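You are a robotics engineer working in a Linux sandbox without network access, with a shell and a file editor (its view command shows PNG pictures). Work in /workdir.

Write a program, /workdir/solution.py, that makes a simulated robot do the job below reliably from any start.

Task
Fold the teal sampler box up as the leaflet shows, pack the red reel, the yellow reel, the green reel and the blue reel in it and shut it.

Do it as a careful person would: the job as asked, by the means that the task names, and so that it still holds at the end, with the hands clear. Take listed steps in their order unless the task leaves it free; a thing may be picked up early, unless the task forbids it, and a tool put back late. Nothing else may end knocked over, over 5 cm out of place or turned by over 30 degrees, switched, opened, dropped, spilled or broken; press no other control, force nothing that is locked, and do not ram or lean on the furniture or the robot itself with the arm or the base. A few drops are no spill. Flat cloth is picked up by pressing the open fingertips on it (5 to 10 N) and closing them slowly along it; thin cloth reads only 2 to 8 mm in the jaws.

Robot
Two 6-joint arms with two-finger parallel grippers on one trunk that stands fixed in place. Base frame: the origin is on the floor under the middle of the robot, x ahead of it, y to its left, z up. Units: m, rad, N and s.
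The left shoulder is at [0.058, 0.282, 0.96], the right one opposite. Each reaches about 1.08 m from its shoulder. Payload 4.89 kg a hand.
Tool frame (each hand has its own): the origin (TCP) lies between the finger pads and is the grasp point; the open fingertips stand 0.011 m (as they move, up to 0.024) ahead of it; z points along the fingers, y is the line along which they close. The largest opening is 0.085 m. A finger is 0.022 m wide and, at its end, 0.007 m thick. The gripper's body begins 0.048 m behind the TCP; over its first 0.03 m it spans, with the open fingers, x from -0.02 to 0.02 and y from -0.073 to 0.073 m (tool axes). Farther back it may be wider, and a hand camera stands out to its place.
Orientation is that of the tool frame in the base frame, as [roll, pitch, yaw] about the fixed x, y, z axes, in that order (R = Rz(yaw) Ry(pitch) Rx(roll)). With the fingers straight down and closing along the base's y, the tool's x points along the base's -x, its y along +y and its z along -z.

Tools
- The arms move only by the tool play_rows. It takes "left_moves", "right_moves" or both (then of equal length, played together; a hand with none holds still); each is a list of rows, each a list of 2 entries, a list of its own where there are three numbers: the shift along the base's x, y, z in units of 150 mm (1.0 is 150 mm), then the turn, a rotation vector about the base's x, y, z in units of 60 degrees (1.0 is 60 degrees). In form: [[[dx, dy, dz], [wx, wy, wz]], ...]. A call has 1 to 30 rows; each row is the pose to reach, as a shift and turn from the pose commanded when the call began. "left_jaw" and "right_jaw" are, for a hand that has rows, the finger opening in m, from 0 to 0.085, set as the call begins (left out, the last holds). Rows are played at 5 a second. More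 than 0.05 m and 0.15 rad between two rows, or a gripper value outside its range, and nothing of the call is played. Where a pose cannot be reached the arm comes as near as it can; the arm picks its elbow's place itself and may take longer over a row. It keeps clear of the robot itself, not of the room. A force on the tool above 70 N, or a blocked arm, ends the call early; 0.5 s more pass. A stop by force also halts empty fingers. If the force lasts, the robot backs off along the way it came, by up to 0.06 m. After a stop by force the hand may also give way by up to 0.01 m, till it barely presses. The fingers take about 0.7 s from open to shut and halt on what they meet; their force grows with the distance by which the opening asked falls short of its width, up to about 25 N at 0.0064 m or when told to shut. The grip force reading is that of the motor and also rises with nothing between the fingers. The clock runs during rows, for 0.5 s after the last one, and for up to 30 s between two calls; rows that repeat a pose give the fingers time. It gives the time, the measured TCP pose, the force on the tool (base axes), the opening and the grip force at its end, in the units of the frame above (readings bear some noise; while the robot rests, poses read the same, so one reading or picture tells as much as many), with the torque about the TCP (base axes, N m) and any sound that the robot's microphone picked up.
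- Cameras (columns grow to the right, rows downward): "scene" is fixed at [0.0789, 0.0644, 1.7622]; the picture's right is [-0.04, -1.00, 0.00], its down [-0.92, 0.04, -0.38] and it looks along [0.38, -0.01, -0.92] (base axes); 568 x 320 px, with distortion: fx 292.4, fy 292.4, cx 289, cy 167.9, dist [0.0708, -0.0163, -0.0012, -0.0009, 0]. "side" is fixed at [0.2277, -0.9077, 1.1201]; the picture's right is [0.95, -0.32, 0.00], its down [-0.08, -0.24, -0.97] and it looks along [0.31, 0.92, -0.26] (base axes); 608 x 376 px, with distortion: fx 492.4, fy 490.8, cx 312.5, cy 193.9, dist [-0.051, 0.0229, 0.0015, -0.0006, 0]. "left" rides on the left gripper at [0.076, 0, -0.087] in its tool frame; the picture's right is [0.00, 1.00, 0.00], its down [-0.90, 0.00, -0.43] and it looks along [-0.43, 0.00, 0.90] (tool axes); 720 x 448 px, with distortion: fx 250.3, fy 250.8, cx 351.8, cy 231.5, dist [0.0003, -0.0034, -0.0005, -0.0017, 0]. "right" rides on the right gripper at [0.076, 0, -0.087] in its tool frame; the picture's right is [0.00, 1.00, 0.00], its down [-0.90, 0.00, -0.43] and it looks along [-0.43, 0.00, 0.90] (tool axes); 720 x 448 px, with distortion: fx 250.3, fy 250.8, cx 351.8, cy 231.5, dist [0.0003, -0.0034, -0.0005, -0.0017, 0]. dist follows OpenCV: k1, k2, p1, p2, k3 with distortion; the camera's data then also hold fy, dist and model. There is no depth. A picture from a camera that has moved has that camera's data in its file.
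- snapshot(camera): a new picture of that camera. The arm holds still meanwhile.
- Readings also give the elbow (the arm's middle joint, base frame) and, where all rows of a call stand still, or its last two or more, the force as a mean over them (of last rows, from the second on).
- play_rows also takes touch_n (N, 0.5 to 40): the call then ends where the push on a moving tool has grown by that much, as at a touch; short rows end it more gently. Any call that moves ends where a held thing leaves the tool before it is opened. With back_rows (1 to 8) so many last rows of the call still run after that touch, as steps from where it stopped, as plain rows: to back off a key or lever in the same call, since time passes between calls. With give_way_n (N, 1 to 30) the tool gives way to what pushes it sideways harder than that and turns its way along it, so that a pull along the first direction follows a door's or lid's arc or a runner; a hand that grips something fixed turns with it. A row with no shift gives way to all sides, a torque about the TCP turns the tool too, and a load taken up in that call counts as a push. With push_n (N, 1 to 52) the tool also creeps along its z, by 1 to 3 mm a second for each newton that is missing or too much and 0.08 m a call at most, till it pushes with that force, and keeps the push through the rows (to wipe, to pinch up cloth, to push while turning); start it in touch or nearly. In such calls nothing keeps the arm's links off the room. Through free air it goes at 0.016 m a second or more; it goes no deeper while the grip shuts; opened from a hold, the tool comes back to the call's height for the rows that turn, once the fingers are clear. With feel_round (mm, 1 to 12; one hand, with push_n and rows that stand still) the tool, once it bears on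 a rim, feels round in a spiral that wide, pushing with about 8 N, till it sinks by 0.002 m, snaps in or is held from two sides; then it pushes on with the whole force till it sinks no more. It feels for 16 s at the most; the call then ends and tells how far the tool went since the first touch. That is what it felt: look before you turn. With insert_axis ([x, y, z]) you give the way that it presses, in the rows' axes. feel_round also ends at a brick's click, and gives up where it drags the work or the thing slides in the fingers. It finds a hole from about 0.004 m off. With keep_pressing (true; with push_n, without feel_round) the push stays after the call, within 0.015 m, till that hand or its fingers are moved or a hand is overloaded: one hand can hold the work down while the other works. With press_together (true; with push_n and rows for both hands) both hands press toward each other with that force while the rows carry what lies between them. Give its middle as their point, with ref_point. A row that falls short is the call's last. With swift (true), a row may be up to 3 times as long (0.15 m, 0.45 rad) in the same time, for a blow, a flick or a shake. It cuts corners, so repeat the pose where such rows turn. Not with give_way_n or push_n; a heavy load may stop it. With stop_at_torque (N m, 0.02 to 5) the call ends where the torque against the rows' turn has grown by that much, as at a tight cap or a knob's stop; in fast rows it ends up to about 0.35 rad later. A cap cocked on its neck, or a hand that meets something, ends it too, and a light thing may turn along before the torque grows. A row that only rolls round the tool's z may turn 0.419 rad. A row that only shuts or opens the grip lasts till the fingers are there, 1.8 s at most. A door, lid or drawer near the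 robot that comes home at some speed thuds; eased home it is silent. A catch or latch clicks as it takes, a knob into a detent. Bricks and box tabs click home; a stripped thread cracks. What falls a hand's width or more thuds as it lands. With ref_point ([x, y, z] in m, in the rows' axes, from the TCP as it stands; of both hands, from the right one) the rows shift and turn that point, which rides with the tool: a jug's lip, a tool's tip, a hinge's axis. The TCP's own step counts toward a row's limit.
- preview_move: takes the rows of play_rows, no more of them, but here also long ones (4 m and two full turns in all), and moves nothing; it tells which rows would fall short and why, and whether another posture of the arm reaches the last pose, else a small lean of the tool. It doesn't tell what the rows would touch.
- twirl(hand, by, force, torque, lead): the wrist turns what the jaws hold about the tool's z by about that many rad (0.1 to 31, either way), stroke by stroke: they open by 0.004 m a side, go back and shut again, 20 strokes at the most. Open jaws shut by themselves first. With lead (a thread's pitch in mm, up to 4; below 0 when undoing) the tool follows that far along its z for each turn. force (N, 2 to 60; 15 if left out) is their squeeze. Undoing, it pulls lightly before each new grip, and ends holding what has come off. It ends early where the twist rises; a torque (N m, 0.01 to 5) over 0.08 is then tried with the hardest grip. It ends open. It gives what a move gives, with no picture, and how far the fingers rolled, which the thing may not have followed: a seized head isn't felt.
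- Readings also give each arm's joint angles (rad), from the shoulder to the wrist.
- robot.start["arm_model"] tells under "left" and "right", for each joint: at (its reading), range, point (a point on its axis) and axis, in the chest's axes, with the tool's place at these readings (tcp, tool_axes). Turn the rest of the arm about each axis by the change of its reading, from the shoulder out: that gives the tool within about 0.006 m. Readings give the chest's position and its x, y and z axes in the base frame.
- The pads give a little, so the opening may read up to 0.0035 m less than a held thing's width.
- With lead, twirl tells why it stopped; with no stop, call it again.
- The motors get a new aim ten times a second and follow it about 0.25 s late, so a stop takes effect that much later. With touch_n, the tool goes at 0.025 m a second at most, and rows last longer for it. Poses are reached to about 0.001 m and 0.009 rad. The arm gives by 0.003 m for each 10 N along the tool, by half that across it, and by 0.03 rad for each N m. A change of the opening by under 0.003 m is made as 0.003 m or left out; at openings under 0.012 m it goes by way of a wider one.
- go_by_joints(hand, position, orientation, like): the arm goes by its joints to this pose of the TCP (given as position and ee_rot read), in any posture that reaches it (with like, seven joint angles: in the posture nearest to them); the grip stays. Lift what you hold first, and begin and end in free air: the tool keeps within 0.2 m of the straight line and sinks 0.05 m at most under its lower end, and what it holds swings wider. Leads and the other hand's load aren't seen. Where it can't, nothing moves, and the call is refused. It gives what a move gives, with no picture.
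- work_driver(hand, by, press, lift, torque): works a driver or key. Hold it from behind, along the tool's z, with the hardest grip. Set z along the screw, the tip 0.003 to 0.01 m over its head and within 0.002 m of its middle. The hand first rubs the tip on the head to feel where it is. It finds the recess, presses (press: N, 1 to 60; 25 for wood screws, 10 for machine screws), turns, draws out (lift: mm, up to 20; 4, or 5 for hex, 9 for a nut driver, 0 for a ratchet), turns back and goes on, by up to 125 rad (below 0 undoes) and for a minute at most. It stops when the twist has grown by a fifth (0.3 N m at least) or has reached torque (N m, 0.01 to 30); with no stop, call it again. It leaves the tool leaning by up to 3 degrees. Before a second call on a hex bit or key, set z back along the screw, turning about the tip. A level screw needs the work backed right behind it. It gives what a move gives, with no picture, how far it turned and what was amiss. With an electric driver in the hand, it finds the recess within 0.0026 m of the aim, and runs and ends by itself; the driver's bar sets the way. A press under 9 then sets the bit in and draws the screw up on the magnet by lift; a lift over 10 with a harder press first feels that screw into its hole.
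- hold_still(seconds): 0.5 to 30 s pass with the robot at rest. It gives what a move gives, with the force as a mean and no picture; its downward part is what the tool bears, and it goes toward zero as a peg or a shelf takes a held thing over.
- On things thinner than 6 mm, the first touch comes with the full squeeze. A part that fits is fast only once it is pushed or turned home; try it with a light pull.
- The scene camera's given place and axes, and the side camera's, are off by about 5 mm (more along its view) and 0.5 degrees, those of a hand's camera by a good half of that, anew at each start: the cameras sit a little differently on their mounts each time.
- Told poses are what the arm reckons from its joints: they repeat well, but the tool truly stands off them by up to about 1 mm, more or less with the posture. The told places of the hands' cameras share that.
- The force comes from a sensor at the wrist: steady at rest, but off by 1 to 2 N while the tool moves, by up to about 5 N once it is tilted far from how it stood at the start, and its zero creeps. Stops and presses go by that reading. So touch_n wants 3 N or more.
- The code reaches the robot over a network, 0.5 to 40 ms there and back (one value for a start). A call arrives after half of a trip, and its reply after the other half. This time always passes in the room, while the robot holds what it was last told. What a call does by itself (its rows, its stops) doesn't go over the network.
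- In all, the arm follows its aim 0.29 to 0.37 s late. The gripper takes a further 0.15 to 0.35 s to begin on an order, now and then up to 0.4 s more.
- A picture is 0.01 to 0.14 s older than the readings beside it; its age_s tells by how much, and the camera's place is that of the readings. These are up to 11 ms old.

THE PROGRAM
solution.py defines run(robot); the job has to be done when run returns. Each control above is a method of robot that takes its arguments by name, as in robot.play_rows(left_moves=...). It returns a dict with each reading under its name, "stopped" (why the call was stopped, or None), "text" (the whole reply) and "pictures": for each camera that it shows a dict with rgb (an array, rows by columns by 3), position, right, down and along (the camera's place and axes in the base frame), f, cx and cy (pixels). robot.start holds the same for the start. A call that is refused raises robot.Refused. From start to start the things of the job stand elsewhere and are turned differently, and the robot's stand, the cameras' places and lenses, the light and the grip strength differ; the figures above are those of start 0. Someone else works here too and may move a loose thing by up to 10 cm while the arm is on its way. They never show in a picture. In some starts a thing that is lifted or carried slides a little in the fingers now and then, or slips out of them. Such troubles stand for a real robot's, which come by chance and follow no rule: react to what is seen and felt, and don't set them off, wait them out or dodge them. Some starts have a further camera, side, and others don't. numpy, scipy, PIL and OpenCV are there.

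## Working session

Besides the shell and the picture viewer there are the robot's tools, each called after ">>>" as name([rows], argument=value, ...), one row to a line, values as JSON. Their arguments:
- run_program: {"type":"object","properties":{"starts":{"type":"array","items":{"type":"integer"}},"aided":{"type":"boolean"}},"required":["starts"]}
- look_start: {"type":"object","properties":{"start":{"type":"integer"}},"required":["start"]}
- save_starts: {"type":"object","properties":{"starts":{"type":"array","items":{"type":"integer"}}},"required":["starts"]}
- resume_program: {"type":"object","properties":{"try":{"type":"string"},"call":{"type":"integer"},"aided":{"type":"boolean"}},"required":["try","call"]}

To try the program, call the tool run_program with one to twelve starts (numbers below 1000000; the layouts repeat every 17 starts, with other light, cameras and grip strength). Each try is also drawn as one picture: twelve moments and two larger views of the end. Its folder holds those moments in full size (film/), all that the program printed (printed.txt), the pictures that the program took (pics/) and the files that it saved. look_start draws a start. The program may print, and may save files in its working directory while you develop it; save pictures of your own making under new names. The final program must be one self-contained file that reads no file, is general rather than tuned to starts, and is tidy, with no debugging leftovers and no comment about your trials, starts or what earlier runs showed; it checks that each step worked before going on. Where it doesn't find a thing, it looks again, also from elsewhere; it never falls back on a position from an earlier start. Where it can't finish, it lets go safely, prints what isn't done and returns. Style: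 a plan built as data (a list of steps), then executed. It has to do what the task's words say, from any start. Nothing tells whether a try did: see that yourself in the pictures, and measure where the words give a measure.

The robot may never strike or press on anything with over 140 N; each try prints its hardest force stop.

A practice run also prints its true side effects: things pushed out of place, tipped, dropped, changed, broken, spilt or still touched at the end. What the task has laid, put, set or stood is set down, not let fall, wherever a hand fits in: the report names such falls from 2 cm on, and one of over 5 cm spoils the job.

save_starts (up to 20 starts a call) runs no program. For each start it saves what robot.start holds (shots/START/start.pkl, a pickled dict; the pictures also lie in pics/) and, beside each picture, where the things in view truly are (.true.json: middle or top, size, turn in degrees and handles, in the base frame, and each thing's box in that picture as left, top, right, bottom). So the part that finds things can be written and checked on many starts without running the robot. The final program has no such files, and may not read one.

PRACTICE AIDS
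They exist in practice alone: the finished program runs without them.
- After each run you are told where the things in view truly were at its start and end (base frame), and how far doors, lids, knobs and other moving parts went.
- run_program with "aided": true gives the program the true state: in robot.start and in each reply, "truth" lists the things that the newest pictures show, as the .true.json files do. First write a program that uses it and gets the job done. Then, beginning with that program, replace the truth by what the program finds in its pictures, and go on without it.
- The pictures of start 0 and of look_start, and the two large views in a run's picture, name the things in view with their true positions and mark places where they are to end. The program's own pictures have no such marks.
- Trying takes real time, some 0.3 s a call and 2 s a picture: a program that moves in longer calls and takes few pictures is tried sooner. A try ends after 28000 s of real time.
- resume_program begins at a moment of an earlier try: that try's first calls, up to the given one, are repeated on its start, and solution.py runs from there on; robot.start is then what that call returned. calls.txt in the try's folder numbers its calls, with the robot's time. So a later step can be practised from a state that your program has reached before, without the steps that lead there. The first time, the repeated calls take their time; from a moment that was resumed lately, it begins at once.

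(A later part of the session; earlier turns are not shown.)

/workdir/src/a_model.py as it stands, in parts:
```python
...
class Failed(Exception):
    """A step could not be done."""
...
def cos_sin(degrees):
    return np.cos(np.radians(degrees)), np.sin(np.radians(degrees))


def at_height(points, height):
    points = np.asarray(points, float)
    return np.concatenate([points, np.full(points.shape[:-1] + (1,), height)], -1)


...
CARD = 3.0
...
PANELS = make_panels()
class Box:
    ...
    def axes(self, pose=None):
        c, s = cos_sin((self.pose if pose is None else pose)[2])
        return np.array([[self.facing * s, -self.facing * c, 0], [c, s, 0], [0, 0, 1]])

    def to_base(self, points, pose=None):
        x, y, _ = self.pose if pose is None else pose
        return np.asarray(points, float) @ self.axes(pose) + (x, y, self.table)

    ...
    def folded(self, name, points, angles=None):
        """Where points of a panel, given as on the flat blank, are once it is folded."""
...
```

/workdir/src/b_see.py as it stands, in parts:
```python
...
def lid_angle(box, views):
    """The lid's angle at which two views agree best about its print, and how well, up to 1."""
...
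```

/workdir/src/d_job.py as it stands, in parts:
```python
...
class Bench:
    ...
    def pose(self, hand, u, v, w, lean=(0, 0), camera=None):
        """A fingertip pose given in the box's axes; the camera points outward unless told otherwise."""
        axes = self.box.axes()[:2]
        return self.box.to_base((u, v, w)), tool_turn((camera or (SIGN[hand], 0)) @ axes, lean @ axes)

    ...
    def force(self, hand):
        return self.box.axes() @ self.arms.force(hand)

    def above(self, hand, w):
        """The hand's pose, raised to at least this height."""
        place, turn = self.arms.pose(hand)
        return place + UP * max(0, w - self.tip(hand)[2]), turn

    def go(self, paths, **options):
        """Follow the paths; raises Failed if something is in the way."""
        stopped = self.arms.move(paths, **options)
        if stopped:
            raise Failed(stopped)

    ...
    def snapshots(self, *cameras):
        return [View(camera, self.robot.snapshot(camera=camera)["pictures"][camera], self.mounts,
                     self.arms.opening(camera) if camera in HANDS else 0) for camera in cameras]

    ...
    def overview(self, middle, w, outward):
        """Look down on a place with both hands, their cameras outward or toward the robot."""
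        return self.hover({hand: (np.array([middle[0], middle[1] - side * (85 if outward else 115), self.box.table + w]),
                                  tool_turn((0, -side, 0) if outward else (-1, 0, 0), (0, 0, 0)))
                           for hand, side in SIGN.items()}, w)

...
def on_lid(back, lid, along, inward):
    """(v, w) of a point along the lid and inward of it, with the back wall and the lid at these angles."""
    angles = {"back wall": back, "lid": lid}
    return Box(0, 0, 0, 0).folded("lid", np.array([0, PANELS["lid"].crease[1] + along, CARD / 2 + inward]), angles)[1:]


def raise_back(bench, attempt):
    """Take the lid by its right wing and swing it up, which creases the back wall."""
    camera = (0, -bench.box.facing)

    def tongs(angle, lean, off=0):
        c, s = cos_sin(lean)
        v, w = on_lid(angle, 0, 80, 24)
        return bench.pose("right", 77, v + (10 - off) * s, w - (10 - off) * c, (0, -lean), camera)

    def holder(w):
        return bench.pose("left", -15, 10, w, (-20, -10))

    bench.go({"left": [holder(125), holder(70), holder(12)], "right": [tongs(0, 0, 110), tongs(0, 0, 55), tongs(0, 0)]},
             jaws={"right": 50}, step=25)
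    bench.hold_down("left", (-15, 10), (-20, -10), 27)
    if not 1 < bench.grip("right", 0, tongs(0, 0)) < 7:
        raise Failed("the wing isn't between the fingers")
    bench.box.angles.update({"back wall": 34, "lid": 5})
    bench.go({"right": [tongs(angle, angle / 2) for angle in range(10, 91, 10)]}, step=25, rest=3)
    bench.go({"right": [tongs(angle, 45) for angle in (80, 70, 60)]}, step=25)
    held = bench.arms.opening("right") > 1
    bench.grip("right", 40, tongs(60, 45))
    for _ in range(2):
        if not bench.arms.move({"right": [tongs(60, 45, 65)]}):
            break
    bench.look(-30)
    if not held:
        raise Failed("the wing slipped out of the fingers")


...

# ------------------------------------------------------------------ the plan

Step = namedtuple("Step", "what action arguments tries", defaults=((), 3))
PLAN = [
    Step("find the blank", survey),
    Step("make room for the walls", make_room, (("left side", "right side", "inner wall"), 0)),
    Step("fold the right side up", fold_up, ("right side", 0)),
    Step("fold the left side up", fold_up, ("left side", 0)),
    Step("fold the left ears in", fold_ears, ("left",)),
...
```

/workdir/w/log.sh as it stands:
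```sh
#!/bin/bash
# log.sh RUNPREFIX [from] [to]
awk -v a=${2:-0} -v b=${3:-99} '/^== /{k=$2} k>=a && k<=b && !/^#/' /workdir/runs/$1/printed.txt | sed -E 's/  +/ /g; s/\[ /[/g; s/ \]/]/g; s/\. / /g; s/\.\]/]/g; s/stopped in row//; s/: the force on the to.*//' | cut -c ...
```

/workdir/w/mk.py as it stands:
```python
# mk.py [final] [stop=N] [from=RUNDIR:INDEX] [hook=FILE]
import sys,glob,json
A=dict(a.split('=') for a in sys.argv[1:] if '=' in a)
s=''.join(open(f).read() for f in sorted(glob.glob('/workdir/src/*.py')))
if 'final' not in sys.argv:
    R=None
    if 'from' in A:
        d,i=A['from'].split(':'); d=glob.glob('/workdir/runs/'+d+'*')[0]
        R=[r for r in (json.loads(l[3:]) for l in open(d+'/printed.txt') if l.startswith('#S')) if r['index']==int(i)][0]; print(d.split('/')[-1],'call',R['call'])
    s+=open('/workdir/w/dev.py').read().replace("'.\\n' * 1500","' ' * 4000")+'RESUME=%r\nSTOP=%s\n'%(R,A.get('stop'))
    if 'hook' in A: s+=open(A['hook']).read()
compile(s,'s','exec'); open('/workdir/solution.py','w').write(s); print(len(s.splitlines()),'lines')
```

View /workdir/w/a.png

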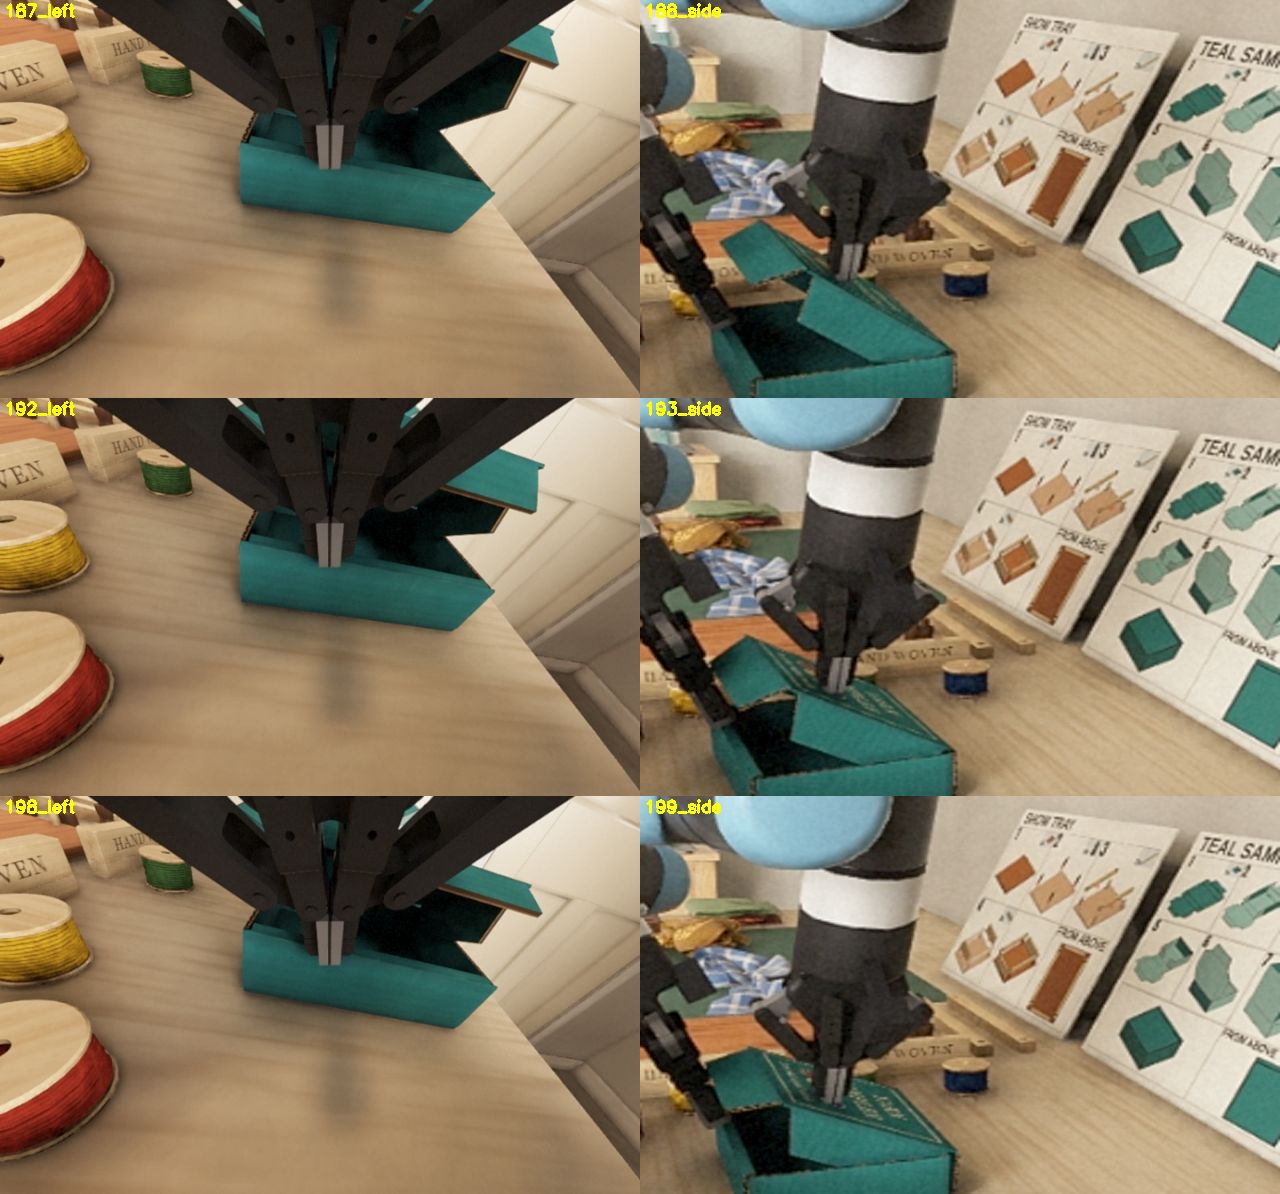

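```bash
cd /workdir
cat > w/h1.py <<'EOF'
del PLAN[12:17]
def shut_lid(bench, attempt):
    def front(v, w, u=0, lean=(0, -15)):
        return bench.pose("left", u, v, w, lean, (0, -1))

    def holder(v, w):
        return front(v, w, -20, (-15, -22))

    def on_flap(lid, flap, off=0):
        _, v, w = bench.box.folded("flap", np.array([0, 266, -off]), {"back wall": 90, "lid": lid, "flap": flap})
        return front(v - 10.6, w - 2.8)

    def rear(v, w, u=0, lean=15):
        return bench.pose("right", u, v, w, (12, lean))

    def behind(back, lid, along):
        v, w = on_lid(back, lid, along, -CARD / 2)
        return rear(v + 8, w - 27 * (back + lid <= 90), 20, np.clip(lid - 30, 5, 15))

    flap = 62
    bench.go({"left": [holder(-71, 125), holder(-71, 80), holder(-71, 54)],
              "right": [bench.above("right", 210), rear(250, 210, 20, 5), rear(250, 85, 20, 5)]}, step=45)
    bench.go({"left": [holder(-71, 42)]}, step=3)
    swing = [(40, 6, 135), (50, 8, 135), (60, 8, 135), (70, 8, 135), (82, 8, 135), (90, 10, 100), (90, 20, 100), (90, 30, 100), (90, 40, 85), (90, 48, 70)]
    bench.go({"right": [behind(*a) for a in swing]}, step=25)
    bench.go({"left": [holder(-71, 54), holder(-110, 65)]}, step=15)
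    bench.go({"left": [front(-115, 135)], "right": [behind(90, 56, 70), behind(90, 64, 70)]}, step=25)
    bench.snapshots("left", "side")
    bench.go({"left": [on_flap(64, flap, 25), on_flap(64, flap, 5), on_flap(66, flap)]}, step=15)
    bench.go({"right": [rear(30, 95), rear(92, 70), rear(92, 38, lean=5), rear(80, 38, lean=5)]}, step=20)
    bench.snapshots("left", "side")
    for f in (75, 90, 100, 110):
        bench.go({"left": [on_flap(66, f)]}, step=4)
    bench.snapshots("left", "side")
    for l, f in ((70, 112), (75, 112), (79, 108)):
        bench.go({"left": [on_flap(l, f)]}, step=4)
    bench.go({"left": [front(-71, 50), front(-71, 44)]}, step=3)
    bench.snapshots("left", "side")
    bench.go({"right": [rear(90, 40), rear(90, 65), rear(-5, 80)]}, step=25)
    bench.go({"right": [rear(-5, 56)]}, step=8)
    bench.go({"left": [front(-72, 52), front(-85, 55), front(-100, 90)]}, step=15)
    bench.go({"right": [rear(-5, 48), rear(-5, 45)]}, step=4, rest=2)
    bench.go({"right": [rear(-5, 70)]}, step=10)
    bench.snapshots("left", "side")
    bench.go({"right": [rear(-5, 70)]}, rest=20)
    angle, agreement = lid_angle(bench.box, bench.overview(bench.box.pose[:2] + (50, 0), 170, False))
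PLAN[12]=Step("shut", shut_lid, (), 1)
EOF
python3 w/mk.py from=031_start0:12 hook=w/h1.py
```

```text
031_start0 call 148
1234 lines
```

>>> resume_program(try="031_start0", call=148, aided=true)

```text
start 0: the program ran to its end; ended at 332 s after 35 calls; force stops 0; side effects: none; picture: runs/032_start0/film.png
truly, at the start (base frame, m): teal sampler box middle [0.426, -0.114, 0.746], turned -88.0 degrees; red reel middle [0.243, -0.002, 0.761], turned 136.0 degrees; teal sampler box inside top [0.428, -0.114, 0.748], turned -88.0 degrees; yellow reel middle [0.314, 0.057, 0.761], turned -95.0 degrees; green reel middle [0.459, 0.056, 0.761], turned -83.0 degrees; blue reel middle [0.562, 0.034, 0.761], turned -47.0 degrees; show tray leaflet middle [0.803, 0.375, 0.884], turned -90.0 degrees; side rail middle [0.668, 0.26, 0.753], turned -90.0 degrees; side rail middle [0.62, 0.26, 0.753], turned -90.0 degrees; corner post middle [0.57, 0.285, 0.768], turned -90.0 degrees; corner post middle [0.57, 0.235, 0.768], turned -90.0 degrees; corner post middle [0.57, 0.335, 0.768], turned -90.0 degrees; light switch rocker middle [0.886, -0.25, 1.143], turned to 7.0 degrees (shut -7.0, open 7.0); corner post middle [0.57, 0.185, 0.768], turned -90.0 degrees; teal sampler box right lid wing middle [0.615, -0.203, 0.746], turned to 0.0 degrees (shut 90.0, open 0.0); end board middle [0.515, 0.11, 0.765], turned 0.0 degrees
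truly, at the end (base frame, m): teal sampler box middle [0.252, -0.109, 0.746], turned -104.0 degrees; red reel middle [0.237, 0.004, 0.761], turned 116.0 degrees; teal sampler box inside top [0.254, -0.11, 0.748], turned -104.0 degrees; yellow reel middle [0.314, 0.057, 0.761], turned -95.0 degrees; green reel middle [0.459, 0.056, 0.761], turned -83.0 degrees; blue reel middle [0.562, 0.034, 0.761], turned -47.0 degrees; teal sampler box lid flap middle [0.409, -0.148, 0.911], turned to 49.7 degrees (shut 90.0, open 0.0); teal sampler box left lid wing middle [0.39, -0.066, 0.846], turned to 95.1 degrees (shut 90.0, open 0.0); teal sampler box right lid wing middle [0.353, -0.214, 0.846], turned to 88.1 degrees (shut 90.0, open 0.0); teal sampler box lid middle [0.385, -0.142, 0.836], turned to 19.0 degrees (shut 90.0, open 0.0); teal sampler box left back ear middle [0.334, -0.071, 0.77], turned to 85.7 degrees (shut 90.0, open 0.0); teal sampler box right back ear middle [0.307, -0.181, 0.77], turned to 86.2 degrees (shut 90.0, open 0.0); end board middle [0.515, 0.11, 0.765], turned 0.0 degrees; teal sampler box back wall middle [0.338, -0.131, 0.762], turned to 42.7 degrees (shut 90.0, open 0.0); teal sampler box left side middle [0.272, -0.03, 0.769], turned to 88.7 degrees (shut 90.0, open 0.0); end board middle [0.33, 0.11, 0.765], turned 0.0 degrees
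truly, parts that move: light switch rocker turns from -7 (shut) to 7 (open) degrees: 7 at the start, 7 to 7 on the way, 7 at the end; teal sampler box right lid wing turns from 90 (shut) to 0 (open) degrees: 0 at the start, 0 to 94.8 on the way, 88.1 at the end; teal sampler box left back ear turns from 90 (shut) to 0 (open) degrees: 85.5 at the start, 85.5 to 89 on the way, 85.7 at the end; teal sampler box left lid wing turns from 90 (shut) to 0 (open) degrees: 95.2 at the start, 95.1 to 95.2 on the way, 95.1 at the end; teal sampler box right back ear turns from 90 (shut) to 0 (open) degrees: 86 at the start, 86 to 90 on the way, 86.2 at the end; teal sampler box back wall turns from 90 (shut) to 0 (open) degrees: -0.1 at the start, -0.2 to 90.5 on the way, 42.7 at the end; teal sampler box lid turns from 90 (shut) to 0 (open) degrees: 0.1 at the start, -0.1 to 44.4 on the way, 19 at the end; teal sampler box left side turns from 90 (shut) to 0 (open) degrees: 88.7 at the start, 88.7 to 88.7 on the way, 88.7 at the end
                                                                                                                                                                                                                                                                                                                                                                                                                                                                                                                                                                                                                                                                                                                                                                                                                                                                                                                                                                                                                                                                                                                                                                                                                                                                                                                                                                                                                 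                                                                                                                                                                                                                                                                                                                                                                                                                                                                                                                                                                                                                                                                                                                                                                                                                                                                                                                                                                                                                                                                                                                                                                        DONE 332.1
```

```bash
cd /workdir && W=220 bash w/log.sh '032_start0*' 12 13; ls runs/032*/pics | grep png | tr '\n' ' '
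```

```text
== 12 shut call 149 t 287.7
 150 shut_lid:1208 l[-20 -70.7 53.9] F[1 -1.4 -0.7] r[19.9 250.2 85.2] F[-0.2 -0.2 0.8] B=(562,34,761,0) G=(459,56,761,0) R=(243,-2,761,0) Y=(314,57,761,0) box=(391,-137,746,-87,0) bw=33.1 fw=89.5 iw=99.8 l=7.4 lbe=85.7 
 151 shut_lid:1210 l[-20.2 -70.3 49.5] F[-2.7 -2.6 16.2] 
 152 shut_lid:1212 r[19.9 28.1 95.2] F[-0.5 -0.9 1.7] bw=90.5 l=44.4 rbe=90.0 
 153 shut_lid:1213 l[-20.3 -109.9 65] F[0.9 -1.3 -0.9] box=(342,-131,747,-96,0) bw=76.0 l=27.1 rbe=88.3 
 154 shut_lid:1214 l[0.3 -114.7 135] F[0.5 0.2 -1.2] r[20 16.9 78.5] F[-0.4 -0.8 0.6] R=(237,3,761,0) box=(266,-114,746,-105,0) bw=56.0 l=24.1 rbe=86.4 
 157 shut_lid:1216 l[-0.1 -74.2 89.4] F[0.6 -0.4 0.1] 
 158 shut_lid:1217 r[0.3 79.9 37.4] F[0.1 0.1 -0.4] bw=43.2 l=18.9 
 161 shut_lid:1220 l[0.2 -71.5 86.5] F[0.5 -0.9 0] 
 162 shut_lid:1220 l[-0.5 -68 84.1] F[0.9 -0.8 -0.2] 
 163 shut_lid:1220 l[-0.2 -66 83.2] F[0.6 -0.9 0.5] 
 164 shut_lid:1220 l[0.1 -62.8 82.3] F[0.9 -0.9 -0.2] 
 167 shut_lid:1223 l[-0.2 -65.2 73.8] F[0.6 -0.1 0] 
 168 shut_lid:1223 l[0.5 -67 62.1] F[0.4 -0.2 -0] 
 169 shut_lid:1223 l[0.6 -69.2 53.4] F[0.7 -0.3 0.3] 
 170 shut_lid:1224 l[0.5 -70.4 44.2] F[0.1 -0.4 0.1] 
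 173 shut_lid:1226 r[-0.5 -5.2 80.4] F[-0.4 1.7 1.2] box=(254,-112,747,-107,0) bw=58.9 l=26.8 lbe=86.7 lf=32.3 
 174 shut_lid:1227 r[0.4 -5.4 56.5] F[0.1 1.4 1.4] lf=31.3 rlw=88.5 
 175 shut_lid:1228 l[-0.2 -100 89.9] F[1 0.1 -0.6] box=(253,-111,747,-105,1) bw=60.4 l=23.7 lf=48.1 
 176 shut_lid:1229 r[0.2 -5 45.4] F[-1.1 -0.1 -0.1] 
 177 shut_lid:1230 r[0.2 -5.4 70.5] F[-0.4 -1.1 0.1] box=(254,-110,749,-104,4) bw=58.6 
 180 shut_lid:1232 r[0.1 -5.3 70.4] F[-0.4 -1.1 -0] 
 181 hover:573 l[-112.6 54.7 170.4] F[-0.1 -0.5 0.2] r[117.1 45 169.9] F[0.1 -0.5 0.2] box=(252,-109,746,-104,0) bw=42.7 l=19.0 lbe=85.7 lf=49.7 
 lid 71.5 0.04 
 DONE 332.1
183_right.png 190_left.png 191_side.png 195_left.png 196_side.png 201_left.png 202_side.png 207_left.png 208_side.png 215_left.png 216_side.png 219_left.png 220_right.png 
```

```bash
cd /workdir
cat > w/h1.py <<'EOF'
del PLAN[12:17]
def shut_lid(bench, attempt):
    box = bench.box

    def holder(v, w):
        return bench.pose("left", -25, v, w, (-18, -18), (0, -1))

    def helper(u, v, w, lean=(-15, 8)):
        return bench.pose("left", u, v, w, lean)

    def finger(v, w, u=0, lean=(0, -15)):
        return bench.pose("right", u, v, w, lean, (0, -box.facing))

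    def by_ridge(back, lid, v, w):
        return finger(*on_lid(back, lid, PANELS["lid"].length, 0) + (v, w), 15, (12, 0))

    def on_flap(lid, flap, along=16):
        _, v, w = box.folded("flap", np.array([0, 250 + along, 0]), {"back wall": 90, "lid": lid, "flap": flap})
        return finger(v - 10.6, w - 2.8, 15)

    flap = 62
    bench.go({"left": [holder(-71, 125), holder(-71, 80), holder(-71, 54)],
              "right": [bench.above("right", 210), finger(250, 210, 15, (12, 0)), finger(250, 90, 15, (12, 0))]}, step=45)
    bench.go({"left": [holder(-71, 42)]}, step=3)
    swing = [(back, 8, 12.5, -20) for back in (40, 50, 60, 70, 82)] + [(90, 10, 14, -15), (90, 20, 16, -10), (90, 30, 15, -4), (90, 37, 10, 2), (90, 42, 1, 2), (90, 46, 1, 2)]
    bench.go({"right": [by_ridge(*a) for a in swing]}, step=25)
    bench.snapshots("right", "side")
    bench.go({"left": [holder(-71, 56)]}, step=15)
    bench.go({"left": [helper(-150, -70, 80), helper(-150, 115, 80)], "right": [by_ridge(90, 55, 1, 2), by_ridge(90, 65, 1, 2)]})
    bench.go({"left": [helper(15, 110, 60), helper(15, 95, 37)]})
    bench.go({"left": [helper(15, 79.5, 37)]}, step=8)
    bench.snapshots("right", "side")
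    bench.go({"right": [on_flap(66, flap, 0), on_flap(66, flap)]}, step=8)
    for f in (75, 90, 100, 110):
        bench.go({"right": [on_flap(66, f)]}, step=4)
    bench.snapshots("right", "side")
    for l, f in ((70, 112), (75, 112), (79, 108)):
        bench.go({"right": [on_flap(l, f)]}, step=4)
    bench.go({"right": [finger(-71, 50, 15), finger(-71, 44, 15)]}, step=3)
    bench.snapshots("right", "side")
    bench.go({"left": [helper(15, 90, 40), helper(0, 90, 65), helper(-45, -10, 85, (-25, 12))]}, step=25)
    bench.go({"left": [helper(-45, -10, 60, (-25, 12))]}, step=8)
    bench.go({"right": [finger(-72, 52, 15), finger(-85, 55, 15), finger(-100, 90, 30)]}, step=15)
    bench.go({"left": [helper(-45, -10, 52, (-25, 12))]}, step=4, rest=2)
    bench.go({"left": [helper(-45, -10, 50, (-25, 12))]}, step=4, rest=2)
    bench.go({"left": [helper(-45, -10, 75, (-25, 12))]}, step=10)
    bench.snapshots("right", "side")
    bench.go({"left": [helper(-45, -10, 75, (-25, 12))]}, rest=20)
    angle, agreement = lid_angle(bench.box, bench.overview(bench.box.pose[:2] + (50, 0), 170, False))
PLAN[12]=Step("shut", shut_lid, (), 1)
EOF
python3 w/mk.py from=031_start0:12 hook=w/h1.py
```

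```text
031_start0 call 148
1237 lines
```

>>> resume_program(try="031_start0", call=148, aided=true)

```text
start 0: the program ran to its end; ended at 337 s after 37 calls; force stops 0; side effects: none; picture: runs/033_start0/film.png
truly, at the start (base frame, m): teal sampler box middle [0.426, -0.114, 0.746], turned -88.0 degrees; red reel middle [0.243, -0.002, 0.761], turned 136.0 degrees; teal sampler box inside top [0.428, -0.114, 0.748], turned -88.0 degrees; yellow reel middle [0.314, 0.057, 0.761], turned -95.0 degrees; green reel middle [0.459, 0.056, 0.761], turned -83.0 degrees; blue reel middle [0.562, 0.034, 0.761], turned -47.0 degrees; show tray leaflet middle [0.803, 0.375, 0.884], turned -90.0 degrees; side rail middle [0.668, 0.26, 0.753], turned -90.0 degrees; side rail middle [0.62, 0.26, 0.753], turned -90.0 degrees; corner post middle [0.57, 0.285, 0.768], turned -90.0 degrees; corner post middle [0.57, 0.235, 0.768], turned -90.0 degrees; corner post middle [0.57, 0.335, 0.768], turned -90.0 degrees; light switch rocker middle [0.886, -0.25, 1.143], turned to 7.0 degrees (shut -7.0, open 7.0); corner post middle [0.57, 0.185, 0.768], turned -90.0 degrees; teal sampler box right lid wing middle [0.615, -0.203, 0.746], turned to 0.0 degrees (shut 90.0, open 0.0); end board middle [0.515, 0.11, 0.765], turned 0.0 degrees
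truly, at the end (base frame, m): teal sampler box middle [0.392, -0.137, 0.746], turned -86.0 degrees; red reel middle [0.243, -0.002, 0.761], turned 136.0 degrees; teal sampler box inside top [0.394, -0.137, 0.748], turned -86.0 degrees; yellow reel middle [0.314, 0.057, 0.761], turned -95.0 degrees; green reel middle [0.459, 0.056, 0.761], turned -83.0 degrees; blue reel middle [0.562, 0.034, 0.761], turned -47.0 degrees; teal sampler box right lid wing middle [0.402, -0.214, 0.772], turned to 89.5 degrees (shut 90.0, open 0.0); teal sampler box left lid wing middle [0.392, -0.061, 0.772], turned to 94.0 degrees (shut 90.0, open 0.0); teal sampler box right side middle [0.397, -0.219, 0.769], turned to 89.5 degrees (shut 90.0, open 0.0); teal sampler box left side middle [0.386, -0.056, 0.769], turned to 89.5 degrees (shut 90.0, open 0.0); teal sampler box lid middle [0.399, -0.137, 0.789], turned to 94.7 degrees (shut 90.0, open 0.0); teal sampler box back wall middle [0.464, -0.132, 0.769], turned to 87.4 degrees (shut 90.0, open 0.0); teal sampler box left front ear middle [0.32, -0.089, 0.769], turned to 89.6 degrees (shut 90.0, open 0.0); teal sampler box wall top middle [0.324, -0.142, 0.792], turned to 78.9 degrees (shut 90.0, open 0.0); end board middle [0.515, 0.11, 0.765], turned 0.0 degrees; teal sampler box lid flap middle [0.332, -0.141, 0.769], turned to 85.0 degrees (shut 90.0, open 0.0)
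truly, parts that move: light switch rocker turns from -7 (shut) to 7 (open) degrees: 7 at the start, 7 to 7 on the way, 7 at the end; teal sampler box right lid wing turns from 90 (shut) to 0 (open) degrees: 0 at the start, 0 to 89.6 on the way, 89.5 at the end; teal sampler box left side turns from 90 (shut) to 0 (open) degrees: 88.7 at the start, 88.7 to 89.5 on the way, 89.5 at the end; teal sampler box right side turns from 90 (shut) to 0 (open) degrees: 88.7 at the start, 88.7 to 89.5 on the way, 89.5 at the end; teal sampler box wall top turns from 90 (shut) to 0 (open) degrees: 79.1 at the start, 78.9 to 79.1 on the way, 78.9 at the end; teal sampler box inner wall turns from 90 (shut) to 0 (open) degrees: 99.8 at the start, 99.8 to 100 on the way, 100 at the end; teal sampler box front wall turns from 90 (shut) to 0 (open) degrees: 89.5 at the start, 89.5 to 90.5 on the way, 89.5 at the end; teal sampler box right back ear turns from 90 (shut) to 0 (open) degrees: 86.2 at the start, 86.2 to 90 on the way, 89.7 at the end
                                                                                                                                                                                                                                                                                                                                                                                                                                                                                                                                                                                                                                                                                                                                                                                                                                                                                                                                                                                                                                                                                                                                                                                                                                                                                                                                                                                                          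                                                                                                                                                                                                                                                                                                                                                                                                                                                                                                                                                                                                                                                                                                                                                                                                                                                                                                                                                                                                                                                                                                                                                                               DONE 336.7
```

```bash
cd /workdir && W=220 bash w/log.sh '033_start0*' 12 13; ls runs/033*/pics | grep png | tr '\n' ' '
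```

```text
== 12 shut call 149 t 287.7
 150 shut_lid:1209 l[-25 -70.6 53.9] F[0.5 -0.9 0] r[14.4 249.7 90.2] F[-0.6 -0.2 0.4] B=(562,34,761,0) G=(459,56,761,0) R=(243,-2,761,0) Y=(314,57,761,0) box=(391,-137,746,-87,0) bw=33.1 fw=89.5 iw=99.8 l=7.4 lbe=85.7 l
 151 shut_lid:1211 l[-24.8 -70 49.6] F[-3.3 -3 14.6] 
 152 shut_lid:1213 r[14.4 -23.8 142] F[-0.1 0.6 1.1] l=44.7 lbe=90.0 
 155 shut_lid:1215 l[-24.8 -70.3 56.2] F[0.4 -1.1 -1.4] 
 156 shut_lid:1216 l[-149.9 115.4 79.9] F[-0.1 -1.6 0.2] r[14.4 -48.1 105] F[-0.3 -0.8 1.3] box=(394,-137,746,-87,0) l=64.3 
 157 shut_lid:1217 l[15.3 95.1 37.3] F[-0.1 -0.4 0.2] bw=90.5 rbe=90.0 
 158 shut_lid:1218 l[14.8 80.1 37.2] F[-0.2 1.3 0.7] box=(389,-138,746,-87,0) 
 161 shut_lid:1220 r[14.9 -74.9 89.6] F[0.4 -0.4 0.7] l=66.7 
 162 shut_lid:1222 r[15.3 -72.8 87.2] F[0.2 -2.7 1.5] lf=77.8 
 163 shut_lid:1222 r[15.1 -69.8 84.9] F[-0 -4.7 2.1] l=67.8 lf=94.4 
 164 shut_lid:1222 r[15 -68.1 83.2] F[0.6 -5.2 2.3] lf=103.5 
 165 shut_lid:1222 r[15 -65.5 83] F[1.8 -6.9 3.3] bw=89.3 lf=114.5 
 168 shut_lid:1225 r[15.5 -67.4 74.6] F[-0 -6.9 3] l=72.4 lf=117.0 
 169 shut_lid:1225 r[15.2 -68.9 63.1] F[0.5 -4.4 2.4] bw=90.5 l=75.0 
 170 shut_lid:1225 r[15.6 -70.5 53.8] F[0.4 -3 1.3] l=78.2 lf=113.9 
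 171 shut_lid:1226 r[14.9 -71.9 48.6] F[2.1 -4.9 14] l=80.3 lf=110.0 
 174 shut_lid:1228 l[-44.7 -9.9 85.3] F[0.3 -0.7 -0.4] fw=90.5 l=77.7 lf=99.9 
 175 shut_lid:1229 l[-44.8 -10 62.9] F[-0.9 -2.6 6.5] bw=86.5 fw=89.5 l=86.5 llw=94.1 
 176 shut_lid:1230 r[30.2 -100.4 89.9] F[0.4 0.7 -0] box=(391,-137,746,-86,0) l=88.2 lf=89.9 
 177 shut_lid:1231 l[-45.1 -10.1 52.9] F[0.6 -1.7 3.1] l=93.1 lf=86.5 
 178 shut_lid:1232 l[-45.2 -9.5 50.3] F[0.4 -1.8 3.1] bw=87.4 l=94.6 lf=85.1 
 179 shut_lid:1233 l[-45.2 -9.7 75.2] F[0.1 -0.6 -0.7] 
 182 shut_lid:1235 l[-45.2 -9.7 75.1] F[0.3 -0.8 -0.6] 
 183 hover:573 l[-113.1 55.6 170] F[-0.2 -0.7 0.2] r[116.7 45 170.1] F[0.5 -0.7 0.5] 
 lid 93.5 0.97 lfe=89.6
 DONE 336.7
184_right.png 189_right.png 190_side.png 196_right.png 197_side.png 203_right.png 204_side.png 209_right.png 210_side.png 218_right.png 219_side.png 222_left.png 223_right.png 
```

```bash
cd /workdir; CROP=150,90,470,330 python3 w/show.py 33 3 480 190 197 204 210 219 223
```

```text
runs/033_start0 6
```

View /workdir/w/a.png

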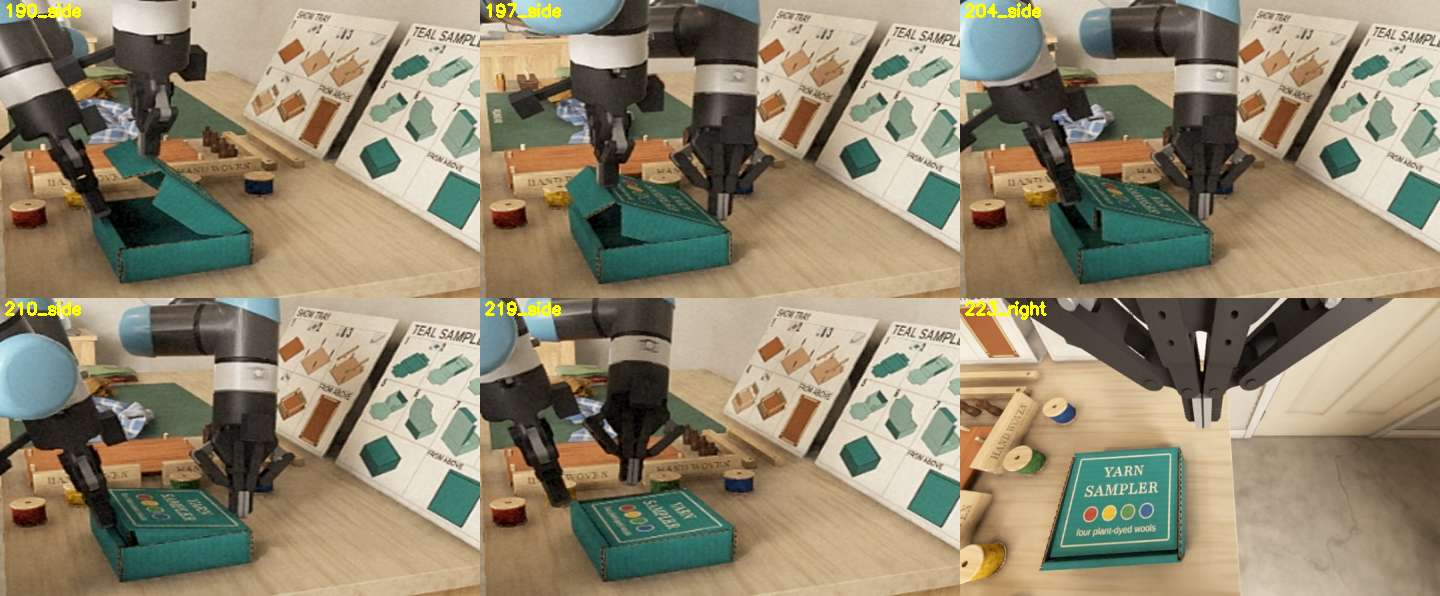

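```bash
cd /workdir && python3 - <<'EOF'
p='src/d_job.py'; s=open(p).read()
a=s.index('def shut_lid'); b=s.index('# ------------------------------------------------------------------ the plan')
s=s[:a]+'''def tuck_flap(bench):
    """Swing the lid over and bend its flap into the box. The left finger holds the box, then backs it."""
    box = bench.box

    def holder(w):
        return bench.pose("left", -25, -71, w, (-18, -18), (0, -1))

    def backing(u, v, w):
        return bench.pose("left", u, v, w, (-15, 8))

    def finger(v, w, lean=(12, 0)):
        return bench.pose("right", 15, v, w, lean, (0, -box.facing))

    def by_ridge(back, lid, v=1, w=2):
        return finger(*on_lid(back, lid, PANELS["lid"].length, 0) + (v, w))

    def on_flap(lid, flap, along=16):
        point = at_height(PANELS["flap"].crease + (0, along), 0)
        _, v, w = box.folded("flap", point, {"back wall": 90, "lid": lid, "flap": flap})
        return finger(v - 10.6, w - 2.8, (0, -15))

    def gently(path, step):
        bench.go({"right": path}, step=step)
        if np.linalg.norm(bench.force("right")) > 12:
            raise Failed("the lid catches on something")

    start = on_lid(box.angles["back wall"], box.angles["lid"], PANELS["lid"].length, 0) + (35, -30)
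    bench.go({"left": [holder(125), holder(80), holder(54)],
              "right": [bench.above("right", 215), finger(start[0], 215), finger(*start)]}, step=45)
    bench.go({"left": [holder(42)]}, step=3)
    box.angles.update({"back wall": 50, "lid": 30})
    gently([by_ridge(back, 8, 12.5, -20) for back in (40, 50, 60, 70, 82)] + [by_ridge(90, 12, 14, -15)], 25)
    gently([by_ridge(90, 20, 16, -10), by_ridge(90, 30, 15, -4)], 20)
    gently([by_ridge(90, 37, 10), by_ridge(90, 42), by_ridge(90, 46)], 20)
    bench.go({"left": [holder(56)]}, step=15)
    bench.go({"left": [backing(-150, -70, 80), backing(-150, 115, 80), backing(15, 110, 60), backing(15, 92, 37)],
              "right": [by_ridge(90, 55), by_ridge(90, 65)]})
    bench.go({"left": [backing(15, 80, 37)]}, step=6)
    rest = box.angles["flap"] - 4
    gently([on_flap(66, rest, 0), *(on_flap(66, flap) for flap in np.linspace(rest, 105, 4)), on_flap(75, 107)], 5)
    gently([on_flap(79, 105)], 5)
    bench.go({"right": [finger(-71, 50, (0, -15)), finger(-71, 44, (0, -15))]}, step=3)


def shut_lid(bench, attempt):
    """Tuck the flap in, press the lid down flush with the walls, and see that it stays so."""
    def finger(u, v, w):
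        return bench.pose("left", u, v, w, (-25, 12))

    tuck_flap(bench)
    bench.go({"left": [finger(15, 92, 42), finger(0, 90, 65), finger(-45, -10, 85)]}, step=25)
    bench.go({"left": [finger(-45, -10, 62)]}, step=8)
    turn = bench.arms.pose("right")[1]
    bench.go({"right": [(bench.box.to_base(place), turn) for place in ((15, -72, 52), (15, -85, 55), (40, -100, 90))]}, step=15)
    bench.go({"left": [finger(-45, -10, 53)]}, step=4, rest=10)
    bench.go({"left": [finger(-45, -10, 75)]}, step=10)
    angle, agreement = lid_angle(bench.box, bench.overview(bench.box.pose[:2] + (50, 0), 170, False))
    if agreement < 0.6 or not 88 < angle < 96:
        raise Failed("the lid doesn't stay shut")


'''+s[b:]
s=s.replace('''    camera = (0, -bench.box.facing)

    def tongs(angle, lean, off=0):
        c, s = cos_sin(lean)
        v, w = on_lid(angle, 0, 80, 24)
        return bench.pose("right", 77, v + (10 - off) * s, w - (10 - off) * c, (0, -lean), camera)
''','''    facing = bench.box.facing

    def tongs(angle, lean, off=0):
        c, s = cos_sin(lean)
        v, w = on_lid(angle, 0, 80, 24)
        tip, turn = bench.pose("right", 76, v + (10 - off) * s, w - (10 - off) * c, (0, -lean), (0, -facing))
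        wing_slant = np.radians(-5 * facing) * np.array([0, *cos_sin(angle)]) @ bench.box.axes()
        return tip, Rotation.from_rotvec(wing_slant) * turn
''')
open(p,'w').write(s)
EOF
python3 w/mk.py
```

```text
1220 lines
```

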